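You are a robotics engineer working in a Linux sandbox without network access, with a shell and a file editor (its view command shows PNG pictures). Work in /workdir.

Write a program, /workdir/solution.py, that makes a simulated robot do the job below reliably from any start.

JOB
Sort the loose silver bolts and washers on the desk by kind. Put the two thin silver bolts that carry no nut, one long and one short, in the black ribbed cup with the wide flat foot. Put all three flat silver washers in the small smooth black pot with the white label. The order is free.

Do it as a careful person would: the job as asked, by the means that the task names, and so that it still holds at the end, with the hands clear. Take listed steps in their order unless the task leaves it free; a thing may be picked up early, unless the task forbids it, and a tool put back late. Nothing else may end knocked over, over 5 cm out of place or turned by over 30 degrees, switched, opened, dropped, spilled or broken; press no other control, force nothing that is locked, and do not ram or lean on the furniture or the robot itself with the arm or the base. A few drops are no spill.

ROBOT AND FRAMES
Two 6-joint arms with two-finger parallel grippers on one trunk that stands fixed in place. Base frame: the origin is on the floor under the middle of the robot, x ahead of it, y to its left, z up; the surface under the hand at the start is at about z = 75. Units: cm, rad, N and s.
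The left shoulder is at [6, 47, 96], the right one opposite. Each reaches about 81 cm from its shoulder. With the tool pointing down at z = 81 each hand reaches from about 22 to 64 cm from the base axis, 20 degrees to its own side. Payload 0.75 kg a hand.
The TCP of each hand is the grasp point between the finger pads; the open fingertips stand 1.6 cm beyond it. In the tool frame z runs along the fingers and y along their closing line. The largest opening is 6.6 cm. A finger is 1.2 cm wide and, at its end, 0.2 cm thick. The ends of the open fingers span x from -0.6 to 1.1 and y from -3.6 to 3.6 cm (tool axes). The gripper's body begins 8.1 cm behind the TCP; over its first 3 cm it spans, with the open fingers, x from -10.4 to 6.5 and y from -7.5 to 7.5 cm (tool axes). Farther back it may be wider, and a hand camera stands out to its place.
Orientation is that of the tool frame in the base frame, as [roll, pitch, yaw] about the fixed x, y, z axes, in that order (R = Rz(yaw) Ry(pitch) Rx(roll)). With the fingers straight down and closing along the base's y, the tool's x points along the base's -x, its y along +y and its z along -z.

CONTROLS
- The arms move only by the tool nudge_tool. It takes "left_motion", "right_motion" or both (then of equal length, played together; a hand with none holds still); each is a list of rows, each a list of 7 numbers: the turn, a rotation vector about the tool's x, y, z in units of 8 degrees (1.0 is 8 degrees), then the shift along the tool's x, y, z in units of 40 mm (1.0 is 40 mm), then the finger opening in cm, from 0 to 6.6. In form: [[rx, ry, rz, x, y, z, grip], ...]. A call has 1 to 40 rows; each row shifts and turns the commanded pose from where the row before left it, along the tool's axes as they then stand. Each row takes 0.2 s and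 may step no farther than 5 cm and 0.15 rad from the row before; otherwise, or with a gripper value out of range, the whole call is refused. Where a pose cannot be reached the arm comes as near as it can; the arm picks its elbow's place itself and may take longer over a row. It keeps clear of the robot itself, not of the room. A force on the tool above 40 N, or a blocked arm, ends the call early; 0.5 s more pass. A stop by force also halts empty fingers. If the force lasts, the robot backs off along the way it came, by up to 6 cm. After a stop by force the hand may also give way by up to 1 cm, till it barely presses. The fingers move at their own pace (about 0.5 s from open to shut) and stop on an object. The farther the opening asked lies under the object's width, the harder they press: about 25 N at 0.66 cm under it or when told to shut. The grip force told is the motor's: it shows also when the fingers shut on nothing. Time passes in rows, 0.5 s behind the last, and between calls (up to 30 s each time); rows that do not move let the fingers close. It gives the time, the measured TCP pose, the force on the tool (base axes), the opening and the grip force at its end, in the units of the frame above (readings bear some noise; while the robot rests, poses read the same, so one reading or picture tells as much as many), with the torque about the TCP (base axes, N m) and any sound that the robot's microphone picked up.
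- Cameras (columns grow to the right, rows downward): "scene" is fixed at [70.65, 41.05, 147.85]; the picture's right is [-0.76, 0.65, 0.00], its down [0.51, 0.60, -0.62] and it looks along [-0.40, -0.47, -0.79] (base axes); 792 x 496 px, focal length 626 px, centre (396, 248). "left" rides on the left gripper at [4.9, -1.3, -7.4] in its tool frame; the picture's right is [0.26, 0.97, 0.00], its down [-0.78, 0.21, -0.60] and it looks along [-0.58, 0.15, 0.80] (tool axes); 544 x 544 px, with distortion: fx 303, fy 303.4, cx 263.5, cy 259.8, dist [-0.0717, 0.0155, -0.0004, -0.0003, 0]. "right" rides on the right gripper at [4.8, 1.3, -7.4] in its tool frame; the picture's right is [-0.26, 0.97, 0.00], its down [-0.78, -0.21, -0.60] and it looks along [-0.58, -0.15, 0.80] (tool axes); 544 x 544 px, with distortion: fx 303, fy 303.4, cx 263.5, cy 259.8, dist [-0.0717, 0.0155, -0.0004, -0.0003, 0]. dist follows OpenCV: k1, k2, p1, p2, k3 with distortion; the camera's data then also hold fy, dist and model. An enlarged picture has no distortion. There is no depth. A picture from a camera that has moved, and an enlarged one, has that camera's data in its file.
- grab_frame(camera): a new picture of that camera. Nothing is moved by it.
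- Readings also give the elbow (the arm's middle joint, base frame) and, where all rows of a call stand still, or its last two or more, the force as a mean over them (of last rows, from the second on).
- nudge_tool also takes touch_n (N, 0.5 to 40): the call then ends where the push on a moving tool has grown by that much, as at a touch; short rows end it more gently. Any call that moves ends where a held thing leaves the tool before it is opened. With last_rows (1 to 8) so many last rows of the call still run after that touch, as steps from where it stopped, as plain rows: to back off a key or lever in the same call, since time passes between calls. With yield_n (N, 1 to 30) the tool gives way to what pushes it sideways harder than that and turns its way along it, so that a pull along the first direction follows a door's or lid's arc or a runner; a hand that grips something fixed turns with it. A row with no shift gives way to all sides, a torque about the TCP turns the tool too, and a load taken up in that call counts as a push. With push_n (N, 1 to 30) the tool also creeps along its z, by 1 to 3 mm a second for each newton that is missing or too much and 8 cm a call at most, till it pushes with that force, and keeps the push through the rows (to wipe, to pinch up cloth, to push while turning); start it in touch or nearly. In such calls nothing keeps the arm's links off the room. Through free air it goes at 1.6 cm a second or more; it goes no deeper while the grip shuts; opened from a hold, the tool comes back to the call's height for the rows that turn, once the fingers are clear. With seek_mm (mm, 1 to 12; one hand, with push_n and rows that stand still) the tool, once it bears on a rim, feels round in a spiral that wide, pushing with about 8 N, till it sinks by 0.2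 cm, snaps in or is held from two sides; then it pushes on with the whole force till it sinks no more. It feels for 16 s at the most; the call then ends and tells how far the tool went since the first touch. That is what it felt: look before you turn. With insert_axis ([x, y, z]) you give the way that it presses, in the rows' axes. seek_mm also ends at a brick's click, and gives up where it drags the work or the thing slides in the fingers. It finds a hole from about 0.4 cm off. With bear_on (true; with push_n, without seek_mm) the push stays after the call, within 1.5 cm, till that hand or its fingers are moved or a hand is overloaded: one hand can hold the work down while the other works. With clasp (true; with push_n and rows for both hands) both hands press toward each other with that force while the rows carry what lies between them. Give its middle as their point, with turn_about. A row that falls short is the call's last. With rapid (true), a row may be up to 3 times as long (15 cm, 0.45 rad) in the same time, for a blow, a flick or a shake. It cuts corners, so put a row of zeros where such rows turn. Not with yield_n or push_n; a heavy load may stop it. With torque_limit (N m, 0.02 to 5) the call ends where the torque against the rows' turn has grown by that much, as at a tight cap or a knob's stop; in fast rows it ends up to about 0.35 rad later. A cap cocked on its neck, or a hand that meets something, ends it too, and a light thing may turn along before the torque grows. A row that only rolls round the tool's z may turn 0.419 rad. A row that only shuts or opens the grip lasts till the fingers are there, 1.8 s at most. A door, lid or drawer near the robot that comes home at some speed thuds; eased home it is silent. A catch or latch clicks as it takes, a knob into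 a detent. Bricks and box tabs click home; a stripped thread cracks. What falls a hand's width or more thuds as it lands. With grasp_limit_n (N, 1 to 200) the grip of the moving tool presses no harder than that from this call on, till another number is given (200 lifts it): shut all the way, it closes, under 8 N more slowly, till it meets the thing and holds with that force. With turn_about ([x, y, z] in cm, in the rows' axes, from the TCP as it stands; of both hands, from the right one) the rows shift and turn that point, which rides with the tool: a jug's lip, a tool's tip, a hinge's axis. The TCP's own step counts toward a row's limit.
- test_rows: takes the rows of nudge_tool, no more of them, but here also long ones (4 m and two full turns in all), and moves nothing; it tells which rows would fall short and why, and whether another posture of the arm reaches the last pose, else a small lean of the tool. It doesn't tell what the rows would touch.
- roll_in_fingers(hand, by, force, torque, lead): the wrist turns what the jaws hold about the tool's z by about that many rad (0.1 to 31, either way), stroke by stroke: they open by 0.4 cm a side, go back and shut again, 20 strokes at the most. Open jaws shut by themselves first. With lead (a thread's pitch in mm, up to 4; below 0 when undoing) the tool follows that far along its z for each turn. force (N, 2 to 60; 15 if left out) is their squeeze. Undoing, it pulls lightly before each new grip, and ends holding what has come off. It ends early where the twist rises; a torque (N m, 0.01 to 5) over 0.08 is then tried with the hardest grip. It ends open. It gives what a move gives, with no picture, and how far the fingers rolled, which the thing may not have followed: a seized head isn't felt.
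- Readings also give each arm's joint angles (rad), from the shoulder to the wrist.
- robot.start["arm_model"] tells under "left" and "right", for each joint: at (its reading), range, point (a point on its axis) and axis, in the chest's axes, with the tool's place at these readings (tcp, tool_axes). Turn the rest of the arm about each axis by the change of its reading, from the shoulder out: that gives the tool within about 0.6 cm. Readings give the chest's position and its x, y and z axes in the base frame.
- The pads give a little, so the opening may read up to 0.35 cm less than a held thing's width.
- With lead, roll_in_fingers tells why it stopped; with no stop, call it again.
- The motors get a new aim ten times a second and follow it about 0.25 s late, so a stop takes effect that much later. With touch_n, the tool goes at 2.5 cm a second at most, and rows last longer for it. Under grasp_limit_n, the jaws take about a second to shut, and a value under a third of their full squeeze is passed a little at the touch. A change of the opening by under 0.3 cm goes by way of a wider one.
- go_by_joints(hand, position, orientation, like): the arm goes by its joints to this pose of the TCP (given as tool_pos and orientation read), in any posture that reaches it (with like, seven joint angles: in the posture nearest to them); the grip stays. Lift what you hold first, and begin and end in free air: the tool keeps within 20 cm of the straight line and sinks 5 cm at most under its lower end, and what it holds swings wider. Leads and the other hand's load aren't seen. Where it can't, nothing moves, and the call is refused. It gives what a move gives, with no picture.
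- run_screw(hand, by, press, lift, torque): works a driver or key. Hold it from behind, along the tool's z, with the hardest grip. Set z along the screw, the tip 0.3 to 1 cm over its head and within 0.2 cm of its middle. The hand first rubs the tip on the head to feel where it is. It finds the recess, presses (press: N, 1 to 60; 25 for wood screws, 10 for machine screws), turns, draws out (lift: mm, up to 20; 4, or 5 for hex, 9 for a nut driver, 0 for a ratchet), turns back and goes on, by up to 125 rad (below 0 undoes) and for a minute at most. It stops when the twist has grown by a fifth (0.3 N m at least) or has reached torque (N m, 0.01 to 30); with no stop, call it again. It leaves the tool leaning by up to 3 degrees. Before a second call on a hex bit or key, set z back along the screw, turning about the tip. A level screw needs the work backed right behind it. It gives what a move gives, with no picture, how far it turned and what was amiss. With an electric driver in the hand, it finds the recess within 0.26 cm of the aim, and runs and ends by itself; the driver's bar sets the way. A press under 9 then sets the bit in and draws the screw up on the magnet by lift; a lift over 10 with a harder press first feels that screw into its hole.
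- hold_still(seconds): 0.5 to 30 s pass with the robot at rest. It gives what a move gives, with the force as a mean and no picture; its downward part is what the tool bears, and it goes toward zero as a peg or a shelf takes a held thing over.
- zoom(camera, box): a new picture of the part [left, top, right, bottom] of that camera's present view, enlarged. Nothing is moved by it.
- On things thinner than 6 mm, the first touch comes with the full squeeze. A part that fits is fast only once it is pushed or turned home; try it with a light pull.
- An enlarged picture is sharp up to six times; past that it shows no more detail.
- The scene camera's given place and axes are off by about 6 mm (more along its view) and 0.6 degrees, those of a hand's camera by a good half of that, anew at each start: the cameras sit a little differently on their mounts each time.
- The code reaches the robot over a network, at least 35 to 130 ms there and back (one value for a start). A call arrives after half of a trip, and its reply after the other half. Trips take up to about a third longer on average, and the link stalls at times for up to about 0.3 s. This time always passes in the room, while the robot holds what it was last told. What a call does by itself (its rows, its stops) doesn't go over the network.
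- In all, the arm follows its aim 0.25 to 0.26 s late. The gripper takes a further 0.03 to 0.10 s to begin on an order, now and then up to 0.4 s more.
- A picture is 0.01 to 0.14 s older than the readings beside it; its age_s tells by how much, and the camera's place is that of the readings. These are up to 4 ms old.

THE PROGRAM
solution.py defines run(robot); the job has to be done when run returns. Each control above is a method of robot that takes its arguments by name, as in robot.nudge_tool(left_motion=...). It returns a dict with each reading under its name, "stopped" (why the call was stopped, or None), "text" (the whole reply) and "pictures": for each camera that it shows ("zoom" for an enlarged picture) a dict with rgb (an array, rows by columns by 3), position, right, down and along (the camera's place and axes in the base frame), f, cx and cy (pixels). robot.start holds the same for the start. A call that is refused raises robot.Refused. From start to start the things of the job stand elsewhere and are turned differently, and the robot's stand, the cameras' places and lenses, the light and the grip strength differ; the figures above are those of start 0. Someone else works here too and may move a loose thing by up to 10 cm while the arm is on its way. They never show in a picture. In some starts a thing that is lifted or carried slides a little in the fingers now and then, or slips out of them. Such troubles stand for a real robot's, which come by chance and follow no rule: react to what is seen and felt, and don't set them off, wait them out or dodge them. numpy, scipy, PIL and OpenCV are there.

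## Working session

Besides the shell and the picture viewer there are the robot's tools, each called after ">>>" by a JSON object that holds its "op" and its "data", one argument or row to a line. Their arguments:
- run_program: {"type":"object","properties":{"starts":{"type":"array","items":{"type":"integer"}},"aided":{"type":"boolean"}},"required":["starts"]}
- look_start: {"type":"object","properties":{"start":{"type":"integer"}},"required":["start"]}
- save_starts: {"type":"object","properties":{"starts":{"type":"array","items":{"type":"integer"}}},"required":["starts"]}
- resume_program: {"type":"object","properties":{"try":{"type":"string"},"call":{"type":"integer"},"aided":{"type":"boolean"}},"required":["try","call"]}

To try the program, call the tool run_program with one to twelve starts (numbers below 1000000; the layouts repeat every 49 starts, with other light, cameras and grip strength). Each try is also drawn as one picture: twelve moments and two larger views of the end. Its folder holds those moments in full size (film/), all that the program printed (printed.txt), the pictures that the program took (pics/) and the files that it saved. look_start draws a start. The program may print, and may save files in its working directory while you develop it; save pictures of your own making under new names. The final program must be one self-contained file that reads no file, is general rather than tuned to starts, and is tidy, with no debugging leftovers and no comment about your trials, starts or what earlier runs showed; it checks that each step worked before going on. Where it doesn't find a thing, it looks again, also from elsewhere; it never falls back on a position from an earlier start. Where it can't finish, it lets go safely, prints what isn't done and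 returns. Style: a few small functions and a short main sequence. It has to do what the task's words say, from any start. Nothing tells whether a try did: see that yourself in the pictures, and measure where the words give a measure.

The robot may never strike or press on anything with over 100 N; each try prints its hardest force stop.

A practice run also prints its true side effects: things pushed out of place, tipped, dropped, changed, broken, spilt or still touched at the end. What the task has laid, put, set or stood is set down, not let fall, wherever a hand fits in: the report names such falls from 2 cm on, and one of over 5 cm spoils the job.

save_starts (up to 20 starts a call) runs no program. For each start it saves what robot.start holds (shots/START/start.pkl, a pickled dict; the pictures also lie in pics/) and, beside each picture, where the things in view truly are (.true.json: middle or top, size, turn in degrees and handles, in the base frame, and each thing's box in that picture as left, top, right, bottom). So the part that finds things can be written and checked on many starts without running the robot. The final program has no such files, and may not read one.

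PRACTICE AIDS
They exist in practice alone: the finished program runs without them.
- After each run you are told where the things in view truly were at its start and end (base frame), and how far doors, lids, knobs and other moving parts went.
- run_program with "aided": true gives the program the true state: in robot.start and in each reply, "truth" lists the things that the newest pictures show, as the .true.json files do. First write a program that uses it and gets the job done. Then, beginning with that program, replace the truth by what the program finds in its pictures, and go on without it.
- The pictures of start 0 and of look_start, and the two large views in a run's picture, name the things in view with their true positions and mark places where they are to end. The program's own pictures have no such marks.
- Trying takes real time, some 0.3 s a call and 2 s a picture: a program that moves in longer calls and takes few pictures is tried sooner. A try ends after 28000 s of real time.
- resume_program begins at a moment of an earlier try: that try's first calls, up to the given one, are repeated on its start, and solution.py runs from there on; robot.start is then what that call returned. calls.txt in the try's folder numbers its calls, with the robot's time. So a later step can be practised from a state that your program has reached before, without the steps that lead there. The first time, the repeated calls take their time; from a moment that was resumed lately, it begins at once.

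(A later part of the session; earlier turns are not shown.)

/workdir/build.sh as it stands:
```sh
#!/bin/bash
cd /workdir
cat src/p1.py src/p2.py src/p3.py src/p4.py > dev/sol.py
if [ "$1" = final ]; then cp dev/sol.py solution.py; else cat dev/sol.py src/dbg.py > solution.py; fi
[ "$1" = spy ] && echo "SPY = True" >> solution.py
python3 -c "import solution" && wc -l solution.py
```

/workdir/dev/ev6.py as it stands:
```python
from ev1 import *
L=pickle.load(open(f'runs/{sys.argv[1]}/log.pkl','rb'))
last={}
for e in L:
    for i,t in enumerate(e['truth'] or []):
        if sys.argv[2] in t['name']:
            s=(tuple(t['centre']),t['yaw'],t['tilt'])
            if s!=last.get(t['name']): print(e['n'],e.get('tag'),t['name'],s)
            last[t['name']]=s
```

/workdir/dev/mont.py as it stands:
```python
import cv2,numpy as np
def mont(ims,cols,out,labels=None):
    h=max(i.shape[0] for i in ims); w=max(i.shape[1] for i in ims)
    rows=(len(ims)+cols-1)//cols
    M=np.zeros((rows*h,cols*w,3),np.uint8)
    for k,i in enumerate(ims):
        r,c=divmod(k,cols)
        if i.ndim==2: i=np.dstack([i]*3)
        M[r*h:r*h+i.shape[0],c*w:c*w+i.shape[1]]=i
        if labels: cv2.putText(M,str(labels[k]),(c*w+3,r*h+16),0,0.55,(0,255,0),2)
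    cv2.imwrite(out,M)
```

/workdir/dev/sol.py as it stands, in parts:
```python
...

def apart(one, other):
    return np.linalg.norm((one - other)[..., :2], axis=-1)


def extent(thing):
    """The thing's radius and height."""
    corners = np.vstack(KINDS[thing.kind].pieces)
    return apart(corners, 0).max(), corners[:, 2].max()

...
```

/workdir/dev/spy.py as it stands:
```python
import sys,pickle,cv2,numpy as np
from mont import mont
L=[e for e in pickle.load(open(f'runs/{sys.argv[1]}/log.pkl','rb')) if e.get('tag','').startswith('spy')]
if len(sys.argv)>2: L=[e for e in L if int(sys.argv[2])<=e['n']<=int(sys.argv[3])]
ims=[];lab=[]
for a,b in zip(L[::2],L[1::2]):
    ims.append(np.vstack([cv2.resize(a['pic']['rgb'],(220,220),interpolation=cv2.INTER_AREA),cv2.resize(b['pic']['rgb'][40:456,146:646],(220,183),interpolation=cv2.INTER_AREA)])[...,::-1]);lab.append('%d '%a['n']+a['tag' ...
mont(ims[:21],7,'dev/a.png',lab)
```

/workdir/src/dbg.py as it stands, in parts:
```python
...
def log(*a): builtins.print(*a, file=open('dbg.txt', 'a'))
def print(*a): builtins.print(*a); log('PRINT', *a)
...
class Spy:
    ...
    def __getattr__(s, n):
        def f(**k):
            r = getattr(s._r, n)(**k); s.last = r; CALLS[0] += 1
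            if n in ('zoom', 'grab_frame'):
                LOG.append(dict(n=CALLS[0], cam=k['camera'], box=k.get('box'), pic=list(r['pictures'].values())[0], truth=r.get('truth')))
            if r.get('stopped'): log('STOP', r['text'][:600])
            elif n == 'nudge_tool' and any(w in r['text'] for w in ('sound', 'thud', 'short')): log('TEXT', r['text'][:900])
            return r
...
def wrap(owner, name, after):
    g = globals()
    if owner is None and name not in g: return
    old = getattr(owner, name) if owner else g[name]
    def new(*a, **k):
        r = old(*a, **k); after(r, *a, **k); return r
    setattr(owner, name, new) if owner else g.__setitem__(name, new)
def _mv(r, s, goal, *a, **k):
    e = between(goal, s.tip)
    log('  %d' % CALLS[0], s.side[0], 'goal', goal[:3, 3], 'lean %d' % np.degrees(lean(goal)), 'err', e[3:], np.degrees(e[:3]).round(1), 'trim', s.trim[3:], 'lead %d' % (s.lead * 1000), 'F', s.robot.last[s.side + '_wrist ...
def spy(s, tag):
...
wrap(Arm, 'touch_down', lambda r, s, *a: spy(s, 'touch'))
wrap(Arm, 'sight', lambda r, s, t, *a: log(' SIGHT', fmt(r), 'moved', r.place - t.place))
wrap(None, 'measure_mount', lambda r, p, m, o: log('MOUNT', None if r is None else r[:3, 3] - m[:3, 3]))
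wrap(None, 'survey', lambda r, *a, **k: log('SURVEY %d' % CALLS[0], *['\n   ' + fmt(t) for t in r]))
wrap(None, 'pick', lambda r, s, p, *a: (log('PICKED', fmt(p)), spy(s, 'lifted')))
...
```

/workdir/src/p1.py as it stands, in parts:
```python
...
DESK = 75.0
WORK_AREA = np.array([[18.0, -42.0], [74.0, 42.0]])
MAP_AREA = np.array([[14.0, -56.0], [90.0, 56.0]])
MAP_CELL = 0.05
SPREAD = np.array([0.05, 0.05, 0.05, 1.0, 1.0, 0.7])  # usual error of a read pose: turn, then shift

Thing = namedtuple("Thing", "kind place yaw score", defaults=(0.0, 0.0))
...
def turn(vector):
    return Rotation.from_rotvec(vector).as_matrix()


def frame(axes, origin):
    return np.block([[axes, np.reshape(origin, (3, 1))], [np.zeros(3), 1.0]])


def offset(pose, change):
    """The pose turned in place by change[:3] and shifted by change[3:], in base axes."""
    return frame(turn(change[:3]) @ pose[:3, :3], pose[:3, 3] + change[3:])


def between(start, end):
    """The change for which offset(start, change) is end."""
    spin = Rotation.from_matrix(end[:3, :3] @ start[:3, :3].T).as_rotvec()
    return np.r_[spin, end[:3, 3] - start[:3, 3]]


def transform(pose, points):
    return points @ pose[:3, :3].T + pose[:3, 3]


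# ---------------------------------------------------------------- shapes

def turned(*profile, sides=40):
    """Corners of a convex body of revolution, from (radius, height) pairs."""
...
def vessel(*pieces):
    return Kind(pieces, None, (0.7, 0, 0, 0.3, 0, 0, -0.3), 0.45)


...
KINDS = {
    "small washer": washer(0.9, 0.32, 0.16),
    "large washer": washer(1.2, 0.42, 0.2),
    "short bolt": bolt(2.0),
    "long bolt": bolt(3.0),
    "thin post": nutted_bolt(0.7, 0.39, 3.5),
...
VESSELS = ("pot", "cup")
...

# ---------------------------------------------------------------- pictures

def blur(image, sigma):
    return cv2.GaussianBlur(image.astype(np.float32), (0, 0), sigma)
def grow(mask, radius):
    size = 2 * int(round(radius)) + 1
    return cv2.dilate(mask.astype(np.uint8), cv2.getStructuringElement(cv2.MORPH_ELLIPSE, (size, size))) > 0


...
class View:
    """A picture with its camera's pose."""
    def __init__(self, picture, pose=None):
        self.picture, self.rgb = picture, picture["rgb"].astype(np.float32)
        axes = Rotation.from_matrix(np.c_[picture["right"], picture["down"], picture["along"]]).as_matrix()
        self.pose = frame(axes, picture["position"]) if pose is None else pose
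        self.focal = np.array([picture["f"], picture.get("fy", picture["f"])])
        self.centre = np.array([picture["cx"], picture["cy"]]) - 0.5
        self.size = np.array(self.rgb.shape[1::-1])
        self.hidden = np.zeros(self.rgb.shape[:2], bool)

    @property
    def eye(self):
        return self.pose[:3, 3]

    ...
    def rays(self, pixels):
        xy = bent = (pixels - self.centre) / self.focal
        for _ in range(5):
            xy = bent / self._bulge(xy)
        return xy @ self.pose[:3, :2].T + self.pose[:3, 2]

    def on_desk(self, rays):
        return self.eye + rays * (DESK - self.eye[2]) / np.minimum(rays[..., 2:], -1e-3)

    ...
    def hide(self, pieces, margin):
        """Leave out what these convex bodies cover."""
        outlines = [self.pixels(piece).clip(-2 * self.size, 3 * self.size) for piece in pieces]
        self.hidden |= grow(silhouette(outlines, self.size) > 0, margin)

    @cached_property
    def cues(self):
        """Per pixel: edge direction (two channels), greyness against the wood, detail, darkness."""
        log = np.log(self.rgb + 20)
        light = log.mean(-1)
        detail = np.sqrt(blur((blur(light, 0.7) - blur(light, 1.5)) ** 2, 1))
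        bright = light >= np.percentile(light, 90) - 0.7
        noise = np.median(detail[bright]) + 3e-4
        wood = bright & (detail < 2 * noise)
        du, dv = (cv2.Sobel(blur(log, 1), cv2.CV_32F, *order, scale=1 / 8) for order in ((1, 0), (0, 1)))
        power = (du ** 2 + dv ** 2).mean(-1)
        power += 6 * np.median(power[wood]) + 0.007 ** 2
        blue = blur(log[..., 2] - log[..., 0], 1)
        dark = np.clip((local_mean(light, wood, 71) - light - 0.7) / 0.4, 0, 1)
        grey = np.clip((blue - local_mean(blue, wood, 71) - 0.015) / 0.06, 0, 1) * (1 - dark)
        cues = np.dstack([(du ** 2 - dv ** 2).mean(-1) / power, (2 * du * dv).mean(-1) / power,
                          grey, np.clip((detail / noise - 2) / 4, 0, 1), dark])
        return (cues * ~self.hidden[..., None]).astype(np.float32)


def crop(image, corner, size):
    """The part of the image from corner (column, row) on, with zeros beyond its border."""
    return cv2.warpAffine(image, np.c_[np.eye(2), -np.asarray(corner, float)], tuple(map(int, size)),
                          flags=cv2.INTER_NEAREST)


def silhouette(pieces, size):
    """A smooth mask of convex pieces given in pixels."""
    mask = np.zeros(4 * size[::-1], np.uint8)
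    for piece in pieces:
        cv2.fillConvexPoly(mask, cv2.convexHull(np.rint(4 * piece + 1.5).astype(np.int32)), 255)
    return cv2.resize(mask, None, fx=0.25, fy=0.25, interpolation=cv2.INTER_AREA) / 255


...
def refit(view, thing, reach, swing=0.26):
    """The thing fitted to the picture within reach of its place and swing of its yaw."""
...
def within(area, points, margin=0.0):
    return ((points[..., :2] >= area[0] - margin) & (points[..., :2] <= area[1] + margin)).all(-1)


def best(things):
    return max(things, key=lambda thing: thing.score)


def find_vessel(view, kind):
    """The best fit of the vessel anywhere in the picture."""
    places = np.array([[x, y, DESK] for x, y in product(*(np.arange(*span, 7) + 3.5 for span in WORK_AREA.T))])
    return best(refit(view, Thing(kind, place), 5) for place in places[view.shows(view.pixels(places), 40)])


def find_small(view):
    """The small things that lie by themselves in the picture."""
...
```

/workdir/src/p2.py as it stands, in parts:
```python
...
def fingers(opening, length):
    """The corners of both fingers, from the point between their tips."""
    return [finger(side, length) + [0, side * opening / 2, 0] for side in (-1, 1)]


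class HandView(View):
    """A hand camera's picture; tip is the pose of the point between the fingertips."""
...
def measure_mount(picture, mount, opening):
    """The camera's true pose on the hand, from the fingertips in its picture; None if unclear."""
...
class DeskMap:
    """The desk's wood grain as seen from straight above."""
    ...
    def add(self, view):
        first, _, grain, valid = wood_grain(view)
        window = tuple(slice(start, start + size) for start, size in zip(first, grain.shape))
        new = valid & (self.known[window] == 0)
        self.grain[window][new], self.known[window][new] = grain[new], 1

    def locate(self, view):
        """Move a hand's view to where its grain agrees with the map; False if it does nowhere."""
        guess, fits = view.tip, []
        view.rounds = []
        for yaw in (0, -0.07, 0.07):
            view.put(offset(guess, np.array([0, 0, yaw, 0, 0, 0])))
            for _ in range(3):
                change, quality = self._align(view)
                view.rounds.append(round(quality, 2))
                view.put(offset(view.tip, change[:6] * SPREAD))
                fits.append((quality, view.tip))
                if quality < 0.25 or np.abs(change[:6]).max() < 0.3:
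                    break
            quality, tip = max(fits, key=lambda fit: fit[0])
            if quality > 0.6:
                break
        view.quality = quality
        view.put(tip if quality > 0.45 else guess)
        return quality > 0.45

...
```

View /workdir/dev/a.png

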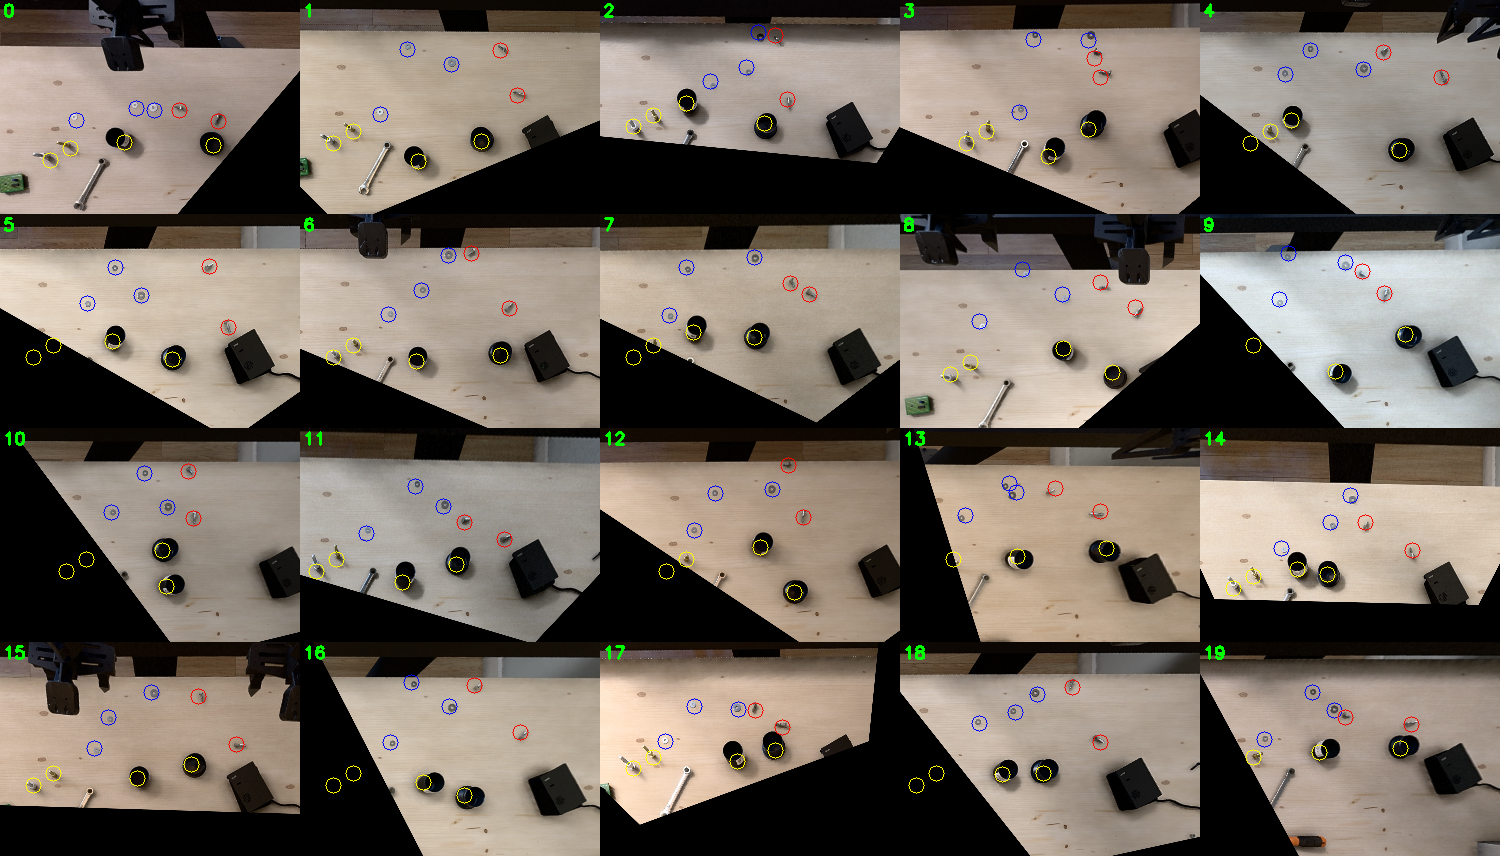

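```bash
cd /workdir; cat > src/p3.py <<'E'


# ---------------------------------------------------------------- arms

TIP = frame(np.eye(3), [0.36, 0, 1.6])  # the point between the fingertips, from the TCP
DOWN = np.diag([-1.0, 1.0, -1.0])
HAND_LENGTH, WRIST_REACH = 21.6, 56.2
TRAVEL, CARRY = 7.5, 4.3  # fingertip heights over the desk: empty, and with a part
# How far friction and weight keep each joint from its command: turning down, turning up.
USUAL_LAG = np.array([[-0.005, -0.028, 0, -0.010, -0.004, -0.005, -0.003],
                      [0.005, 0.011, 0, 0.003, 0.004, 0.005, 0.003]])


class Trouble(Exception):
    """A step did not work."""


class Unseen(Trouble):
    """A part was not at its place."""


def shifted(pose, shift):
    return offset(pose, np.r_[0, 0, 0, shift])


def at_height(pose, height):
    return shifted(pose, [0, 0, DESK + height - pose[2, 3]])


class Chain:
    """An arm's geometry."""

    def __init__(self, start, side):
        model = start["arm_model"][side]
        self.axes, self.points, self.zero = (np.array(model[key]) for key in ("axis", "point", "at"))
        self.chest = frame(np.transpose(start["chest axes"]), start["chest position"])
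        self.end = frame(Rotation.from_matrix(np.transpose(model["tool_axes"])).as_matrix(), model["tcp"]) @ TIP
        self.shoulder = transform(self.chest, self.points[1])

    def pose(self, joints):
        """The fingertips' pose at these joint angles, and how it changes with each of them."""
        pose, lines = self.chest, []
        for axis, point, angle in zip(self.axes, self.points, joints - self.zero):
            lines.append((pose[:3, :3] @ axis, transform(pose, point)))
            spin = turn(angle * axis)
            pose = pose @ frame(spin, point - spin @ point)
        pose = pose @ self.end
        return pose, np.transpose([np.r_[axis, np.cross(axis, pose[:3, 3] - point)] for axis, point in lines])

    def solve(self, goal, joints):
        """The joint angles for a goal near the pose of the given ones."""
        for _ in range(3):
            pose, slopes = self.pose(joints)
            joints = joints + np.linalg.lstsq(slopes, between(pose, goal), rcond=None)[0].clip(-0.2, 0.2)
        return joints


class Arm:
    """One arm. Poses are those of the point between the fingertips."""

    def __init__(self, robot, side, desk):
        self.robot, self.side, self.desk = robot, side, desk
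        self.chain = Chain(robot.start, side)
        self.outward = np.sign(self.chain.shoulder[1])
        self._read(robot.start)
        self.command, self.opening = self.joints, self.width
        self.lag, self.lead, self.ways = USUAL_LAG.copy(), np.zeros(7), np.zeros(7, int)
        self.bias = np.zeros(6)  # from the read pose to the true one
        self.mount = np.linalg.inv(self.reading) @ View(robot.start["pictures"][side]).pose
        self.load = None  # the part held, and the pose in which it was gripped

    @property
    def tip(self):
        return offset(self.reading, self.bias)

    def _read(self, reply):
        self.joints, self.width = np.array(reply[f"{self.side}_joint angles"]), reply[f"{self.side}_grip_width"]
        self.reading = self.chain.pose(self.joints)[0]

    def _play(self, commands):
        tools = [self.chain.pose(joints)[0] @ np.linalg.inv(TIP) for joints in [self.command] + commands]
        steps = [between(np.eye(4), np.linalg.inv(before) @ after) for before, after in zip(tools, tools[1:])]
        rows = [np.r_[np.degrees(step[:3]) / 8, step[3:] / 4, self.opening].tolist() for step in steps]
        reply = self.robot.nudge_tool(**{f"{self.side}_motion": rows}, grasp_limit_n=12)
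        self._read(reply)
        self.command = commands[-1]
        if reply["stopped"]:
            self.command, self.lead = self.joints, np.zeros(7)
            raise Trouble(f"the {self.side} arm {reply['stopped']}")

    def move(self, goal):
        """Ease straight to the goal, leading each joint by its lag."""
        change = between(self.reading, offset(goal, -self.bias))
        count = int(max(20 * np.linalg.norm(change[:3]), 0.7 * np.linalg.norm(change[3:]))) + 3
        shares = np.r_[0, 1e-5, 2e-5, np.sin(np.linspace(0, np.pi / 2, count)[1:]) ** 2]
        joints, commands = self.joints, []
        for share, gain in zip(shares[1:], np.diff(shares)):
            before, joints = joints, self.chain.solve(offset(self.reading, share * change), joints)
            self.ways = np.where(np.abs(joints - before) > 0.002 * gain, joints > before, self.ways)
            self.lead = np.choose(self.ways, self.lag).clip(self.lead - 0.015, self.lead + 0.015)
            commands.append(joints + self.lead)
        for first in range(0, len(commands), 40):
            self._play(commands[first:first + 40])

    def settle(self, goal, tolerance):
        """Move to the goal until it is met, learning the joints' lag from each miss."""
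        for _ in range(6):
            self.move(goal)
            self.lag[self.ways, range(7)] = 0.3 * self.lead + 0.7 * (self.command - self.joints)
            self.lag = self.lag.clip(USUAL_LAG - 0.025, USUAL_LAG + 0.025)
            miss = np.linalg.norm(between(self.tip, goal)[3:])
            if miss < tolerance:
                return
        if miss > tolerance + 0.4:
            raise Trouble(f"the {self.side} hand fell short")

    def touch_down(self, goal):
        """Sink at the goal until the desk holds the fingertips back."""
        for depth in np.arange(-0.1, 1.3, 0.15):
            self.move(shifted(goal, [0, 0, -depth]))
            if depth > 0.1 and self.tip[2, 3] > goal[2, 3] - depth + 0.35:
                return
        raise Trouble(f"the {self.side} hand did not feel the desk")

    def grip(self, opening):
        self.opening = opening
        self._play([self.command] * 6)

    def bearing(self, place):
        return np.arctan2(*(place - self.chain.shoulder)[1::-1])

    def posture(self, place, twist=0.0):
        """The most upright pose at the place that the arm reaches, twisted about the fingers."""
        for lean in np.arange(0, 1.2, 0.01):
            pose = frame(turn([0, 0, self.bearing(place)]) @ turn([0, -lean, 0]) @ turn([0, 0, twist]) @ DOWN, place)
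            wrist = transform(offset(pose, -self.bias), np.array([0, 0, -HAND_LENGTH]))
            if np.linalg.norm(wrist - self.chain.shoulder) < WRIST_REACH:
                break
        return pose

    def calibrate(self):
        """Learn how the camera sits on the hand, with the fingertips seen against the desk."""
        self.opening = 4.0
        for x, y in ((38, 15), (38, 25), (46, 20), (32, 15)):
            self.move(self.posture(np.array([x, y * self.outward, DESK + 18])))
            picture = self.robot.zoom(camera=self.side, box=[126, 70, 398, 342])["pictures"]["zoom"]
            mount = measure_mount(picture, self.mount, self.width)
            if mount is not None:
                self.mount = mount
                return

    def look(self):
        """A picture from the hand. Where it fits the desk's map, it also corrects the hand's pose."""
        picture = self.robot.grab_frame(camera=self.side)["pictures"][self.side]
        view = HandView(picture, self.tip, self.mount, self.width)
        if self.desk.locate(view):
            self.bias = between(self.reading, view.tip)
            self.desk.add(view)
        return view

    def rise(self):
        if self.tip[2, 3] < DESK + TRAVEL - 1:
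            self.move(at_height(self.tip, TRAVEL))

    def park(self):
        """Take the hand out of the scene camera's sight of the desk."""
        goal = frame(turn([0, 0, -0.5 * self.outward]) @ DOWN, [17, 20 * self.outward, 102])
        self.rise()
        if np.linalg.norm(between(self.reading, goal)[3:]) > 5:
            self.move(offset(goal, self.bias))
E
cat > src/p4.py <<'E'


# ---------------------------------------------------------------- finding the things

HOME = {"small washer": "pot", "large washer": "pot", "short bolt": "cup", "long bolt": "cup"}


def scene_tiles(robot, whole):
    """Enlarged, overlapping parts of the scene camera's view that show the work area."""
    size = np.rint(0.4 * whole.size)
    for where in product((0, 0.5, 1), repeat=2):
        corner = np.rint((whole.size - size) * where)
        samples = corner + size * list(product((0.2, 0.5, 0.8), repeat=2))
        if within(WORK_AREA, whole.on_desk(whole.rays(samples))).any():
            box = np.r_[corner, corner + size].astype(int).tolist()
            yield View(robot.zoom(camera="scene", box=box)["pictures"]["zoom"])


def gather(vessels, views):
    """The vessels, and each small thing that the views show outside them, once."""
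    things, found = [vessel for vessel in vessels if vessel.score > KINDS[vessel.kind].sure], []
    for view in views:
        view.hide([piece + vessel.place for vessel in things for piece in KINDS[vessel.kind].pieces], 6)
        found += find_small(view)
    for thing in sorted(found, key=evidence, reverse=True):
        if thing.score > KINDS[thing.kind].sure and all(apart(thing.place, other.place) > 1.5 for other in things):
            things.append(thing)
    return things


def survey(robot, arms, desk):
    """The things that the scene camera sees."""
    for arm in arms:
        arm.park()
    whole = View(robot.grab_frame(camera="scene")["pictures"]["scene"])
    tiles = list(scene_tiles(robot, whole))
    for tile in tiles:
        desk.add(tile)
    return gather([find_vessel(whole, kind) for kind in VESSELS], tiles)


def survey_by_hand(arms, vessels):
    """The things that the hands' cameras see from above."""
    views = []
    for arm in arms:
        arm.opening = 6.6
        for x, y in ((26, 26), (42, 28), (56, 24), (54, 8), (42, 0), (27, 4)):
            arm.move(arm.posture(np.array([x, y * arm.outward, DESK + 13])))
            views.append(arm.look())
        arm.park()
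    known = {vessel.kind: vessel for vessel in vessels}
    return gather([known.get(kind) or best(find_vessel(view, kind) for view in views) for kind in VESSELS], views)


def sight_part(arm, part):
    """The part as the hand's camera now sees it."""
    view = arm.look()
    guesses = [part]
    if "bolt" in part.kind:
        guesses = [part._replace(kind=kind, yaw=part.yaw + flip)
                   for kind, flip in product(("short bolt", "long bolt"), (0, np.pi))]
    seen = best(refit(view, guess, 0.8) for guess in guesses)
    if seen.score < 0.4 or apart(seen.place, part.place) > 1.2:
        raise Unseen(f"the {part.kind} is not where it was seen")
    return seen


def sight_vessel(arm, vessel):
    """The vessel as the hand's camera now sees it."""
    seen = refit(arm.look(), vessel, 3)
    if seen.score < 0.5:
        raise Trouble(f"the {vessel.kind} is not where it was seen")
    return seen


# ---------------------------------------------------------------- planning

WIDTH = {"small washer": 1.8, "large washer": 2.4, "short bolt": 0.6, "long bolt": 0.6}
MOUTH = 2.6  # inner radius of the vessels


def lean(pose):
    return np.arccos(min(-pose[2, 2], 1))


def room(points, things):
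    """The least gap between the points and the sides of those things that reach up to them."""
    gaps = [apart(points[points[:, 2] < DESK + height + 0.5], thing.place) - radius
            for thing in things for radius, height in [extent(thing.kind)]]
    return np.concatenate(gaps + [[np.inf]]).min()


def finger_edges(pose, opening):
    return transform(pose, np.vstack([np.vstack(fingers(opening, length)) for length in np.arange(0.2, 7, 0.2)]))


def grasp_pose(arm, part, twist):
    """The pose with the open fingertips on the desk on either side of the part."""
    pose = arm.posture(part.place + [0, 0, CARRY], twist)
    tips = np.vstack(fingers(WIDTH[part.kind] + 1.2, 0)) @ pose[:3, :3].T
    pose = at_height(pose, -tips[:, 2].min())
    if "bolt" in part.kind:
        return shifted(pose, turn([0, 0, part.yaw]) @ [0.2, 0, 0])  # clear of the head
    return shifted(pose, pose[:3, 0] * [1, 1, 0] * np.clip(-1.5 * pose[2, 0], -0.4, 0.4))  # the tips' low end grips


def plan_grasp(arm, part, others):
    """How awkward this arm's best grasp of the part is, and its twist."""
    def cost(twist):
        pose = grasp_pose(arm, part, twist)
        closing = pose[:3, 1]
        if "bolt" in part.kind:
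            skew = 2 * abs(closing[2]) + 15 * (closing @ turn([0, 0, part.yaw])[:, 0]) ** 2
        else:
            skew = 10 * abs(closing[2]) + 0.1 * abs(closing[0])  # level, and along the desk's edge
        crowding = max(0.7 - room(finger_edges(pose, WIDTH[part.kind] + 1.2), others), 0)
        return lean(pose) + skew + crowding + 0.03 * abs(twist)

    return min((cost(twist), twist) for twist in np.radians(np.arange(-100, 101, 5)))


def plan_release(arm, part, vessel, opening):
    """The lowest pose in the vessel at which the opened fingers clear its rim."""
    rim, middle = extent(vessel.kind)[1], arm.posture(vessel.place + [0, 0, CARRY])
    ahead = turn([0, 0, arm.bearing(vessel.place)])[:, 0]
    for height in np.arange(min(1.4 + extent(part.kind)[0] * np.sin(lean(middle)), rim - 0.2), rim, 0.1):
        for shift in (0, 0.2, 0.4, 0.6):
            pose = shifted(at_height(middle, height), shift * ahead)
            edges = finger_edges(pose, opening)
            if apart(edges[edges[:, 2] < DESK + rim + 0.1], vessel.place).max() < MOUTH - 0.35:
                return pose
    return pose


def plan_way(arm, goal, others):
    """A place to pass on the way to the goal, so that the load goes over nothing tall."""
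    start, end = arm.tip[:3, 3], goal[:3, 3]
    aside = np.cross(end - start, [0, 0, 1]) / (apart(end, start) + 1)
    tall = [thing for thing in others if thing.kind not in HOME]

    def merit(via):
        track = np.vstack([np.linspace(start, via), np.linspace(via, end)]) * [1, 1, 0]
        return min(room(track[15:-15], tall), 2.5) - 20 * max(lean(arm.posture(via)) - lean(goal) - 0.1, 0)

    return max(((start + end) / 2 + step * aside for step in (0, 3, -3, 6, -6, 9, -9)), key=merit)


def free_place(desk, others):
    """A bare spot of the desk that both arms reach."""
    places = [np.array([x, y, DESK]) for x, y in product((34, 37, 40), (0, 3, -3, 6, -6))]
    return max(places, key=lambda place: min(room(place[None], others), 5) + 5 * desk.bare(place) - 0.2 * abs(place[1]))


def choose_arms(arms, part, vessel, others):
    """The arm to pick the part up, and the arm to put it in its vessel."""
    picks = {arm: plan_grasp(arm, part, others)[0] for arm in arms}
    puts = {arm: lean(arm.posture(vessel.place + [0, 0, CARRY])) for arm in arms}
    return min(product(arms, arms), key=lambda pair: 2 * picks[pair[0]] ** 2 + 2 * puts[pair[1]] ** 4
               + 0.4 * (pair[0] is not pair[1]))


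# ---------------------------------------------------------------- handling

def holds(arm, part):
    return max(WIDTH[part.kind] - 0.6, 0.2) < arm.width < WIDTH[part.kind] + 0.6


def check_hold(arm, part):
    if not holds(arm, part):
        raise Trouble(f"the {part.kind} is not in the fingers")


def pick(arm, part, others):
    """Close in on the part, looking again on the way down, then grip and lift it."""
    arm.opening = WIDTH[part.kind] + 1.2
    twist = plan_grasp(arm, part, others)[1]
    arm.move(at_height(grasp_pose(arm, part, twist), TRAVEL))
    for height, tolerance in ((2.0, 0.3), (0.7, 0.15)):
        before, part = part, sight_part(arm, part)
        twist += np.arctan(np.tan(part.yaw - before.yaw))
        pose = grasp_pose(arm, part, twist)
        arm.settle(shifted(pose, [0, 0, height]), tolerance)
    arm.touch_down(pose)
    arm.grip(0)
    check_hold(arm, part)
    arm.load = part, pose
    arm.settle(at_height(pose, CARRY), 0.4)
    check_hold(arm, part)


def carry(arm, goal, others):
    arm.settle(arm.posture(plan_way(arm, goal, others)), 0.4)
    arm.settle(goal, 0.4)
    check_hold(arm, arm.load[0])


def put_in(arm, vessel, others):
    """Carry the held part over the vessel, lower it in and let go."""
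    part, rim = arm.load[0], extent(vessel.kind)[1]
    opening = WIDTH[part.kind] + (0.9 if "bolt" in part.kind else 0.35)
    pose = plan_release(arm, part, vessel, opening)
    clear = rim + 0.6 + extent(part.kind)[0] * np.sin(lean(pose))
    carry(arm, at_height(pose, max(clear, CARRY)), others)
    pose = plan_release(arm, part, sight_vessel(arm, vessel), opening)
    arm.settle(at_height(pose, clear - 0.3), 0.2)
    arm.settle(pose, 0.25)
    arm.grip(opening)
    arm.load = None
    arm.move(shifted(pose, -1.5 * pose[:3, 2]))
    arm.rise()


def set_down(arm, others):
    """Lay the held part on a free spot of the desk, as it lay before."""
    (part, grasp), place = arm.load, free_place(arm.desk, others)
    swing = arm.bearing(place) - arm.bearing(grasp[:3, 3])
    pose = offset(grasp, np.r_[0, 0, swing, place[:2] - grasp[:2, 3], 0])
    carry(arm, at_height(pose, CARRY), others)
    arm.look()
    arm.settle(shifted(pose, [0, 0, 0.4]), 0.25)
    arm.grip(WIDTH[part.kind] + 1.2)
    arm.load = None
    arm.rise()
    return part._replace(place=place, yaw=part.yaw + swing)


def let_go(arm, things):
    """After a step that failed: leave whatever is between the fingers on the desk."""
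    if arm.load and holds(arm, arm.load[0]):
        arm.move(at_height(arm.tip, CARRY))
        set_down(arm, things)
    elif arm.opening == 0:
        arm.grip(min(arm.width + 0.8, 6.6))
    arm.load = None


def sort_part(arms, part, things):
    """Bring one part to its vessel, handing it over by way of the desk if one arm can't."""
    vessel = next(thing for thing in things if thing.kind == HOME[part.kind])
    others = [thing for thing in things if thing is not part]
    first, last = choose_arms(arms, part, vessel, others)
    for arm in arms:
        if arm is not first:
            arm.park()
    pick(first, part, others)
    if last is not first:
        part = set_down(first, others)
        first.park()
        pick(last, part, others)
    put_in(last, vessel, [thing for thing in others if thing is not vessel])


# ---------------------------------------------------------------- the job

class Job:
    """What is still to be sorted, and where attempts came to nothing."""

    def __init__(self):
        self.missing, self.doubts = Counter(pot=3, cup=2), []

    def trust(self, part):
        return part.score - sum(doubt for place, doubt in self.doubts if apart(place, part.place) < 1.5)

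    def next_part(self, things):
        """The surest loose part whose vessel is in sight, or None."""
        vessels = {thing.kind for thing in things}
        parts = [part for part in things if HOME.get(part.kind) in vessels
                 and self.trust(part) > (KINDS[part.kind].sure if self.missing[HOME[part.kind]] > 0 else 0.6)]
        return max(parts, key=self.trust, default=None)

    def work_off(self, arms, things):
        while part := self.next_part(things):
            try:
                sort_part(arms, part, things)
            except Trouble as trouble:
                self.doubts.append((part.place, 0.15 if isinstance(trouble, Unseen) else 0.03))
                raise
            self.missing[HOME[part.kind]] -= 1
            things = [thing for thing in things if thing is not part]


def run(robot):
    desk, job, things = DeskMap(), Job(), []
    arms = [Arm(robot, side, desk) for side in ("left", "right")]
    for arm in arms:
        arm.calibrate()
        arm.park()
    for _ in range(ROUNDS):
        try:
            for arm in arms:
                let_go(arm, things)
            things = survey(robot, arms, desk)
            if +job.missing and not job.next_part(things):
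                things = survey_by_hand(arms, [thing for thing in things if thing.kind in VESSELS])
            if not job.next_part(things):
                break
            job.work_off(arms, things)
        except Trouble as trouble:
            print(f"Looking again: {trouble}")
    for arm in arms:
        let_go(arm, things)
        arm.park()
    for vessel, count in (+job.missing).items():
        print(f"Not done: {count} of the parts for the {vessel} not put in")
E
python3 - <<'E'
s=open('src/p1.py').read()
s=s.replace('''def best(things):
    return max(things, key=lambda thing: thing.score)
''','''def evidence(thing):
    """A fit counts for more the more of the picture it explains."""
    return (thing.score - 0.35) * np.linalg.norm(np.ptp(np.vstack(KINDS[thing.kind].pieces), axis=0))


def best(things):
    return max(things, key=evidence)
''')
s=s.replace('''

# ---------------------------------------------------------------- shapes''','''

def apart(one, other):
    """Distance as seen from above."""
    return np.linalg.norm((one - other)[..., :2], axis=-1)


# ---------------------------------------------------------------- shapes''')
s=s.replace('''

# ---------------------------------------------------------------- pictures''','''

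def extent(kind):
    """The radius and the height of a thing of this kind."""
    corners = np.vstack(KINDS[kind].pieces)
    return apart(corners, 0).max(), corners[:, 2].max()


# ---------------------------------------------------------------- pictures''')
s=s.replace("MAP_CELL = 0.05\n","MAP_CELL = 0.05\nROUNDS = 12\n")
s=s.replace('''        self.hidden |= grow(silhouette(outlines, self.size) > 0, margin)
''','''        self.cues[grow(silhouette(outlines, self.size) > 0, margin)] = 0
''')
s=s.replace("        self.hidden = np.zeros(self.rgb.shape[:2], bool)\n","")
s=s.replace("return (cues * ~self.hidden[..., None]).astype(np.float32)","return cues.astype(np.float32)")
s=s.replace("(0.7, 0, 0, 0.3, 0, 0, -0.3), 0.45)","(0.7, 0, 0, 0.3, 0, 0, -0.3), 0.6)")
open('src/p1.py','w').write(s)
s=open('src/p2.py').read()
s=s.replace('''    def locate(self, view):''','''    def bare(self, place):
        """The share of the desk round the place that has shown as bare wood."""
        return crop(self.known, ((place[:2] - 3 - MAP_AREA[0]) / MAP_CELL)[::-1], [6 / MAP_CELL] * 2).mean()

    def locate(self, view):''')
open('src/p2.py','w').write(s)
s=open('src/dbg.py').read()
s=s.replace("'trim', s.trim[3:], 'lead %d' % (s.lead * 1000),","'lag', ' '.join('%s%d' % ('v^'[w], 1000 * l) for w, l in np.delete(np.c_[s.ways, s.command - s.joints].astype(object), 2, 0) for w in [int(w)]),")
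s=s.replace("wrap(Arm, 'sight', lambda","for n in ('sight_part', 'sight_vessel'): wrap(None, n, lambda")
s=s.replace("wrap(None, 'survey', lambda","for n in ('survey', 'survey_by_hand'): wrap(None, n, lambda")
s=s.replace("log('STOP', r['text'][:600])","log('STOP %d' % CALLS[0], r['stopped'])")
open('src/dbg.py','w').write(s)
E
./build.sh spy
```

```text
968 solution.py
```

>>> {"op": "run_program", "data": {
  "starts": [0,2],
  "aided": true
}}

```text
start 0: the program ran to its end; ended at 963 s after 511 calls; force stops 0; side effects: none; picture: runs/007_start0/film.png
truly, at the start (base frame, cm): long six-millimetre bolt middle [48.3, 20.4, 75.4], turned -21.0 degrees; ribbed end cap middle [55.7, 18.9, 76.2], turned 1.0 degrees; short six-millimetre bolt middle [45.1, 8.9, 75.4], turned -104.0 degrees; eight-millimetre washer middle [45.1, 1.3, 75.1], turned 113.0 degrees; small black pot middle [54.8, -7.6, 76.7], turned -94.0 degrees; six-millimetre washer middle [44.4, -4.2, 75.1], turned 124.0 degrees; six-millimetre washer middle [48.1, -22.2, 75.1], turned 108.0 degrees; vented controller lid middle [60.9, 32.8, 78.4], turned -61.0 degrees; black controller box middle [61.6, 33.1, 76.6], turned -69.0 degrees; yellow bolt middle [56.5, -24.0, 76.8], turned -78.0 degrees; yellow nut middle [56.5, -24.0, 76.4], turned -78.0 degrees; big silver bolt middle [60.0, -30.0, 77.1], turned -78.0 degrees; big silver nut middle [60.0, -30.0, 76.5], turned -78.0 degrees; medium spanner middle [68.0, -17.0, 75.4], turned -28.0 degrees
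truly, at the end (base frame, cm): long six-millimetre bolt middle [55.6, 19.2, 75.8], turned -27.0 degrees; ribbed end cap middle [55.7, 18.9, 76.2], turned 1.0 degrees; short six-millimetre bolt middle [55.4, 18.4, 75.8], turned -28.0 degrees; eight-millimetre washer middle [55.4, -7.2, 75.8], turned 85.0 degrees; small black pot middle [54.8, -7.6, 76.7], turned -94.0 degrees
Looking again: the right arm stopped in row 4 (right hand): the held thing left the tool; the commanded pose is now the measured one
Looking again: the right arm stopped in row 5 (right hand): the held thing left the tool; the commanded pose is now the measured one
Looking again: the right arm stopped in row 6 (right hand): the held thing left the tool; the commanded pose is now the measured one
Looking again: the right arm stopped in row 6 (right hand): the held thing left the tool; the commanded pose is now the measured one
Looking again: the right arm stopped in row 5 (right hand): the held thing left the tool; the commanded pose is now the measured one
Looking again: the right arm stopped in row 6 (right hand): the held thing left the tool; the commanded pose is now the measured one
Looking again: the right arm stopped in row 5 (right hand): the held thing left the tool; the commanded pose is now the measured one
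Looking again: the large washer is not in the fingers
Looking again: the left hand fell short
Looking again: the left hand fell short

start 2: the program ran to its end; ended at 352 s after 208 calls; force stops 0; side effects: none; picture: runs/007_start2/film.png
truly, at the start (base frame, cm): long six-millimetre bolt middle [41.8, 11.2, 75.4], turned 10.0 degrees; ribbed end cap middle [49.1, 4.2, 76.2], turned 176.0 degrees; short six-millimetre bolt middle [22.5, 7.6, 75.4], turned -128.0 degrees; eight-millimetre washer middle [21.6, 2.5, 75.1], turned -142.0 degrees; small black pot middle [42.9, -19.1, 76.7], turned 109.0 degrees; six-millimetre washer middle [32.2, -1.0, 75.1], turned -102.0 degrees; six-millimetre washer middle [36.5, -11.8, 75.1], turned -96.0 degrees; vented controller lid middle [50.9, 27.8, 78.4], turned -61.0 degrees; black controller box middle [51.6, 28.1, 76.6], turned -69.0 degrees; yellow bolt middle [46.5, -29.0, 76.8], turned -78.0 degrees; yellow nut middle [46.5, -29.0, 76.4], turned -78.0 degrees; big silver bolt middle [50.0, -35.0, 77.1], turned -78.0 degrees; big silver nut middle [50.0, -35.0, 76.5], turned -78.0 degrees; short five-millimetre bolt middle [45.2, 49.2, 75.3], turned -50.0 degrees; medium spanner middle [58.0, -22.0, 75.4], turned -28.0 degrees
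truly, at the end (base frame, cm): long six-millimetre bolt middle [48.3, 4.7, 75.8], turned -8.0 degrees; ribbed end cap middle [49.1, 4.2, 76.2], turned 176.0 degrees; short six-millimetre bolt middle [49.6, 5.6, 75.8], turned -24.0 degrees; eight-millimetre washer middle [42.9, -19.1, 75.8], turned -98.0 degrees; small black pot middle [42.9, -19.1, 76.7], turned 109.0 degrees; yellow bolt middle [46.5, -29.0, 76.8], turned -78.0 degrees; yellow nut middle [46.5, -29.0, 76.4], turned -78.0 degrees; vented controller lid middle [50.9, 27.8, 78.4], turned -61.0 degrees
```

```bash
cd /workdir; grep -E "SIGHT|PRINT|PICK|PUT|GRIP|STOP|SURVEY|CPU" runs/007_start0/dbg.txt | cut -c1-90 | head -70; python3 dev/ev6.py 007_start0 eight | cut -c1-100|head -40; python3 dev/spy.py 007_start0
```

```text
SURVEY 15 
 SIGHT large washer [44.21  0.84 75.  ] 0 0.79 moved [-0.02 -0.08  0.  ]
 SIGHT large washer [44.17  0.9  75.  ] 0 0.79 moved [-0.04  0.06  0.  ]
STOP 30 stopped in row 4 (right hand): the held thing left the tool; the commanded pose is
PRINT Looking again: the right arm stopped in row 4 (right hand): the held thing left the 
 GRIP 31 0.8 w 0.81 f 0.1 tip [43.9   0.9  75.57]
SURVEY 44 
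 SIGHT small washer [43.41 -4.6  75.  ] 0 0.77 moved [-0.05 -0.03  0.  ]
 SIGHT small washer [43.45 -4.57 75.  ] 0 0.78 moved [0.04 0.02 0.  ]
 GRIP 59 0 w 1.67 f 12.5 tip [43.7  -4.27 75.29]
PICKED small washer [43.46 -4.57 75.  ] 0 0.84
 SIGHT pot [53.86 -8.08 75.  ] 0 0.72 moved [-0.05 -0.45  0.  ]
 GRIP 72 2.15 w 2.16 f 0.0 tip [54.28 -7.73 77.02]
PUT pot [53.91 -7.64 75.  ] 0 0.78
 SIGHT large washer [44.21  1.07 75.  ] 0 0.78 moved [-0.01 -0.07  0.  ]
 SIGHT large washer [44.19  1.1  75.  ] 0 0.77 moved [-0.02  0.03  0.  ]
 GRIP 93 0 w 2.02 f 10.0 tip [44.33  1.09 75.59]
STOP 96 stopped in row 5 (right hand): the held thing left the tool; the commanded pose is
PRINT Looking again: the right arm stopped in row 5 (right hand): the held thing left the 
 GRIP 97 0.8 w 0.81 f 0.2 tip [44.4   1.15 76.98]
SURVEY 110 
 SIGHT small washer [ 47.06 -22.66  75.  ] 0 0.87 moved [0.07 0.04 0.  ]
 SIGHT small washer [ 47.03 -22.62  75.  ] 0 0.81 moved [-0.03  0.05  0.  ]
 GRIP 126 0 w 1.7 f 12.2 tip [ 47.23 -22.91  75.24]
PICKED small washer [ 47.  -22.7  75. ] 0 0.82
 SIGHT pot [53.96 -7.97 75.  ] 0 0.70 moved [ 0.01 -0.43  0.  ]
 GRIP 142 2.15 w 2.19 f 0.1 tip [54.44 -7.71 77.06]
PUT pot [53.95 -7.55 75.  ] 0 0.77
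 SIGHT large washer [44.57  1.18 75.  ] 0 0.78 moved [-0.05 -0.1   0.  ]
 SIGHT large washer [44.57  1.18 75.  ] 0 0.78 moved [0. 0. 0.]
 GRIP 161 0 w 1.97 f 10.5 tip [44.53  0.98 75.41]
STOP 164 stopped in row 6 (right hand): the held thing left the tool; the commanded pose i
PRINT Looking again: the right arm stopped in row 6 (right hand): the held thing left the 
 GRIP 165 0.8 w 0.81 f 0.1 tip [44.7   1.09 77.68]
SURVEY 178 
 SIGHT large washer [44.54  1.35 75.  ] 0 0.80 moved [-0.03 -0.14  0.  ]
 SIGHT large washer [44.56  1.5  75.  ] 0 0.78 moved [0.01 0.15 0.  ]
 GRIP 190 0 w 2.05 f 10.3 tip [44.7   1.33 75.44]
STOP 193 stopped in row 6 (right hand): the held thing left the tool; the commanded pose i
PRINT Looking again: the right arm stopped in row 6 (right hand): the held thing left the 
 GRIP 194 0.8 w 0.81 f 0.0 tip [44.58  1.5  77.5 ]
SURVEY 207 
 SIGHT long bolt [47.65 20.05 75.  ] 337 0.85 moved [ 0.06 -0.01  0.  ]
 SIGHT long bolt [47.65 20.09 75.  ] 339 0.85 moved [0.01 0.04 0.  ]
 GRIP 221 0 w 0.49 f 13.2 tip [47.92 19.63 75.22]
PICKED long bolt [47.59 20.06 75.  ] 164 0.74
 SIGHT cup [55.04 18.56 75.  ] 0 0.71 moved [0.05 0.03 0.  ]
 GRIP 235 1.5 w 1.49 f 0.1 tip [55.1  18.66 76.3 ]
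PUT cup [54.98 18.53 75.  ] 0 0.97
 SIGHT large washer [44.9   1.54 75.  ] 0 0.81 moved [-0.04 -0.03  0.  ]
 SIGHT large washer [44.92  1.51 75.  ] 0 0.78 moved [ 0.02 -0.03  0.  ]
 GRIP 256 0 w 2.02 f 10.7 tip [44.84  1.61 75.66]
STOP 259 stopped in row 5 (right hand): the held thing left the tool; the commanded pose i
PRINT Looking again: the right arm stopped in row 5 (right hand): the held thing left the 
 GRIP 260 0.8 w 0.81 f 0.0 tip [44.96  1.66 77.  ]
SURVEY 273 
 SIGHT short bolt [44.19  8.54 75.  ] -98 0.67 moved [-0.1  0.   0. ]
 SIGHT short bolt [44.26  8.5  75.  ] -102 0.58 moved [ 0.08 -0.03  0.  ]
 GRIP 289 0 w 0.51 f 12.8 tip [44.23  8.18 75.17]
PICKED short bolt [44.29  8.54 75.  ] -104 0.72
 SIGHT cup [55.   18.62 75.  ] 0 0.72 moved [0.02 0.09 0.  ]
 GRIP 303 1.5 w 1.49 f 0.1 tip [55.2  18.48 76.57]
PUT cup [54.98 18.53 75.  ] 0 0.95
 SIGHT large washer [45.06  1.89 75.  ] 0 0.81 moved [0. 0. 0.]
 SIGHT large washer [45.08  1.86 75.  ] 0 0.74 moved [ 0.02 -0.03  0.  ]
STOP 326 stopped in row 6 (right hand): the held thing left the tool; the commanded pose i
PRINT Looking again: the right arm stopped in row 6 (right hand): the held thing left the 
 GRIP 327 0.8 w 0.81 f 0.0 tip [45.33  1.75 75.63]
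SURVEY 340 
 SIGHT large washer [45.15  2.21 75.  ] 0 0.79 moved [-0.04 -0.03  0.  ]
2 None eight-millimetre washer ((45.1, 1.3, 75.1), 113.0, 0)
32 spy grip 0.8 0.81 eight-millimetre washer ((45.1, 1.5, 75.1), 114.0, 0)
94 spy grip 0.0 2.02 eight-millimetre washer ((45.4, 1.6, 75.1), 116.0, 0)
98 spy grip 0.8 0.81 eight-millimetre washer ((45.5, 1.6, 75.1), 116.0, 0)
162 spy grip 0.0 1.97 eight-millimetre washer ((45.7, 1.7, 75.1), 115.0, 0)
166 spy grip 0.8 0.81 eight-millimetre washer ((45.4, 1.8, 75.1), 114.0, 0)
191 spy grip 0.0 2.05 eight-millimetre washer ((45.8, 1.8, 75.1), 113.0, 0)
192 spy grip 0.0 2.05 eight-millimetre washer ((45.8, 1.8, 75.1), 112.0, 0)
195 spy grip 0.8 0.81 eight-millimetre washer ((45.8, 1.9, 75.1), 112.0, 0)
257 spy grip 0.0 2.02 eight-millimetre washer ((46.0, 2.1, 75.1), 113.0, 0)
261 spy grip 0.8 0.81 eight-millimetre washer ((46.0, 2.2, 75.1), 112.0, 0)
328 spy grip 0.8 0.81 eight-millimetre washer ((46.1, 2.6, 75.1), 112.0, 0)
358 spy grip 0.0 1.97 eight-millimetre washer ((46.5, 2.8, 75.1), 112.0, 0)
362 spy grip 0.8 0.81 eight-millimetre washer ((46.4, 2.9, 75.1), 111.0, 0)
389 spy grip 0.0 0.00 eight-millimetre washer ((46.8, 3.6, 75.2), 111.0, 4)
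392 spy grip 0.8 0.84 eight-millimetre washer ((46.8, 3.7, 75.1), 112.0, 1)
396 None eight-millimetre washer ((46.9, 3.7, 75.1), 112.0, 0)
424 spy grip 0.0 2.27 eight-millimetre washer ((46.8, 3.2, 75.1), 118.0, 1)
448 look eight-millimetre washer ((38.1, 0.4, 78.8), 110.0, 1)
451 spy grip 3.6 3.62 eight-millimetre washer ((38.1, 0.1, 75.1), 109.0, 0)
479 spy grip 0.0 2.27 eight-millimetre washer ((38.3, 0.2, 75.1), 102.0, 0)
482 spy lifted eight-millimetre washer ((38.3, 0.1, 79.2), 103.0, 1)
486 look eight-millimetre washer ((55.4, -6.9, 78.9), 86.0, 16)
496 spy grip 2.8 2.75 eight-millimetre washer ((55.4, -7.2, 75.8), 85.0, 0)
```

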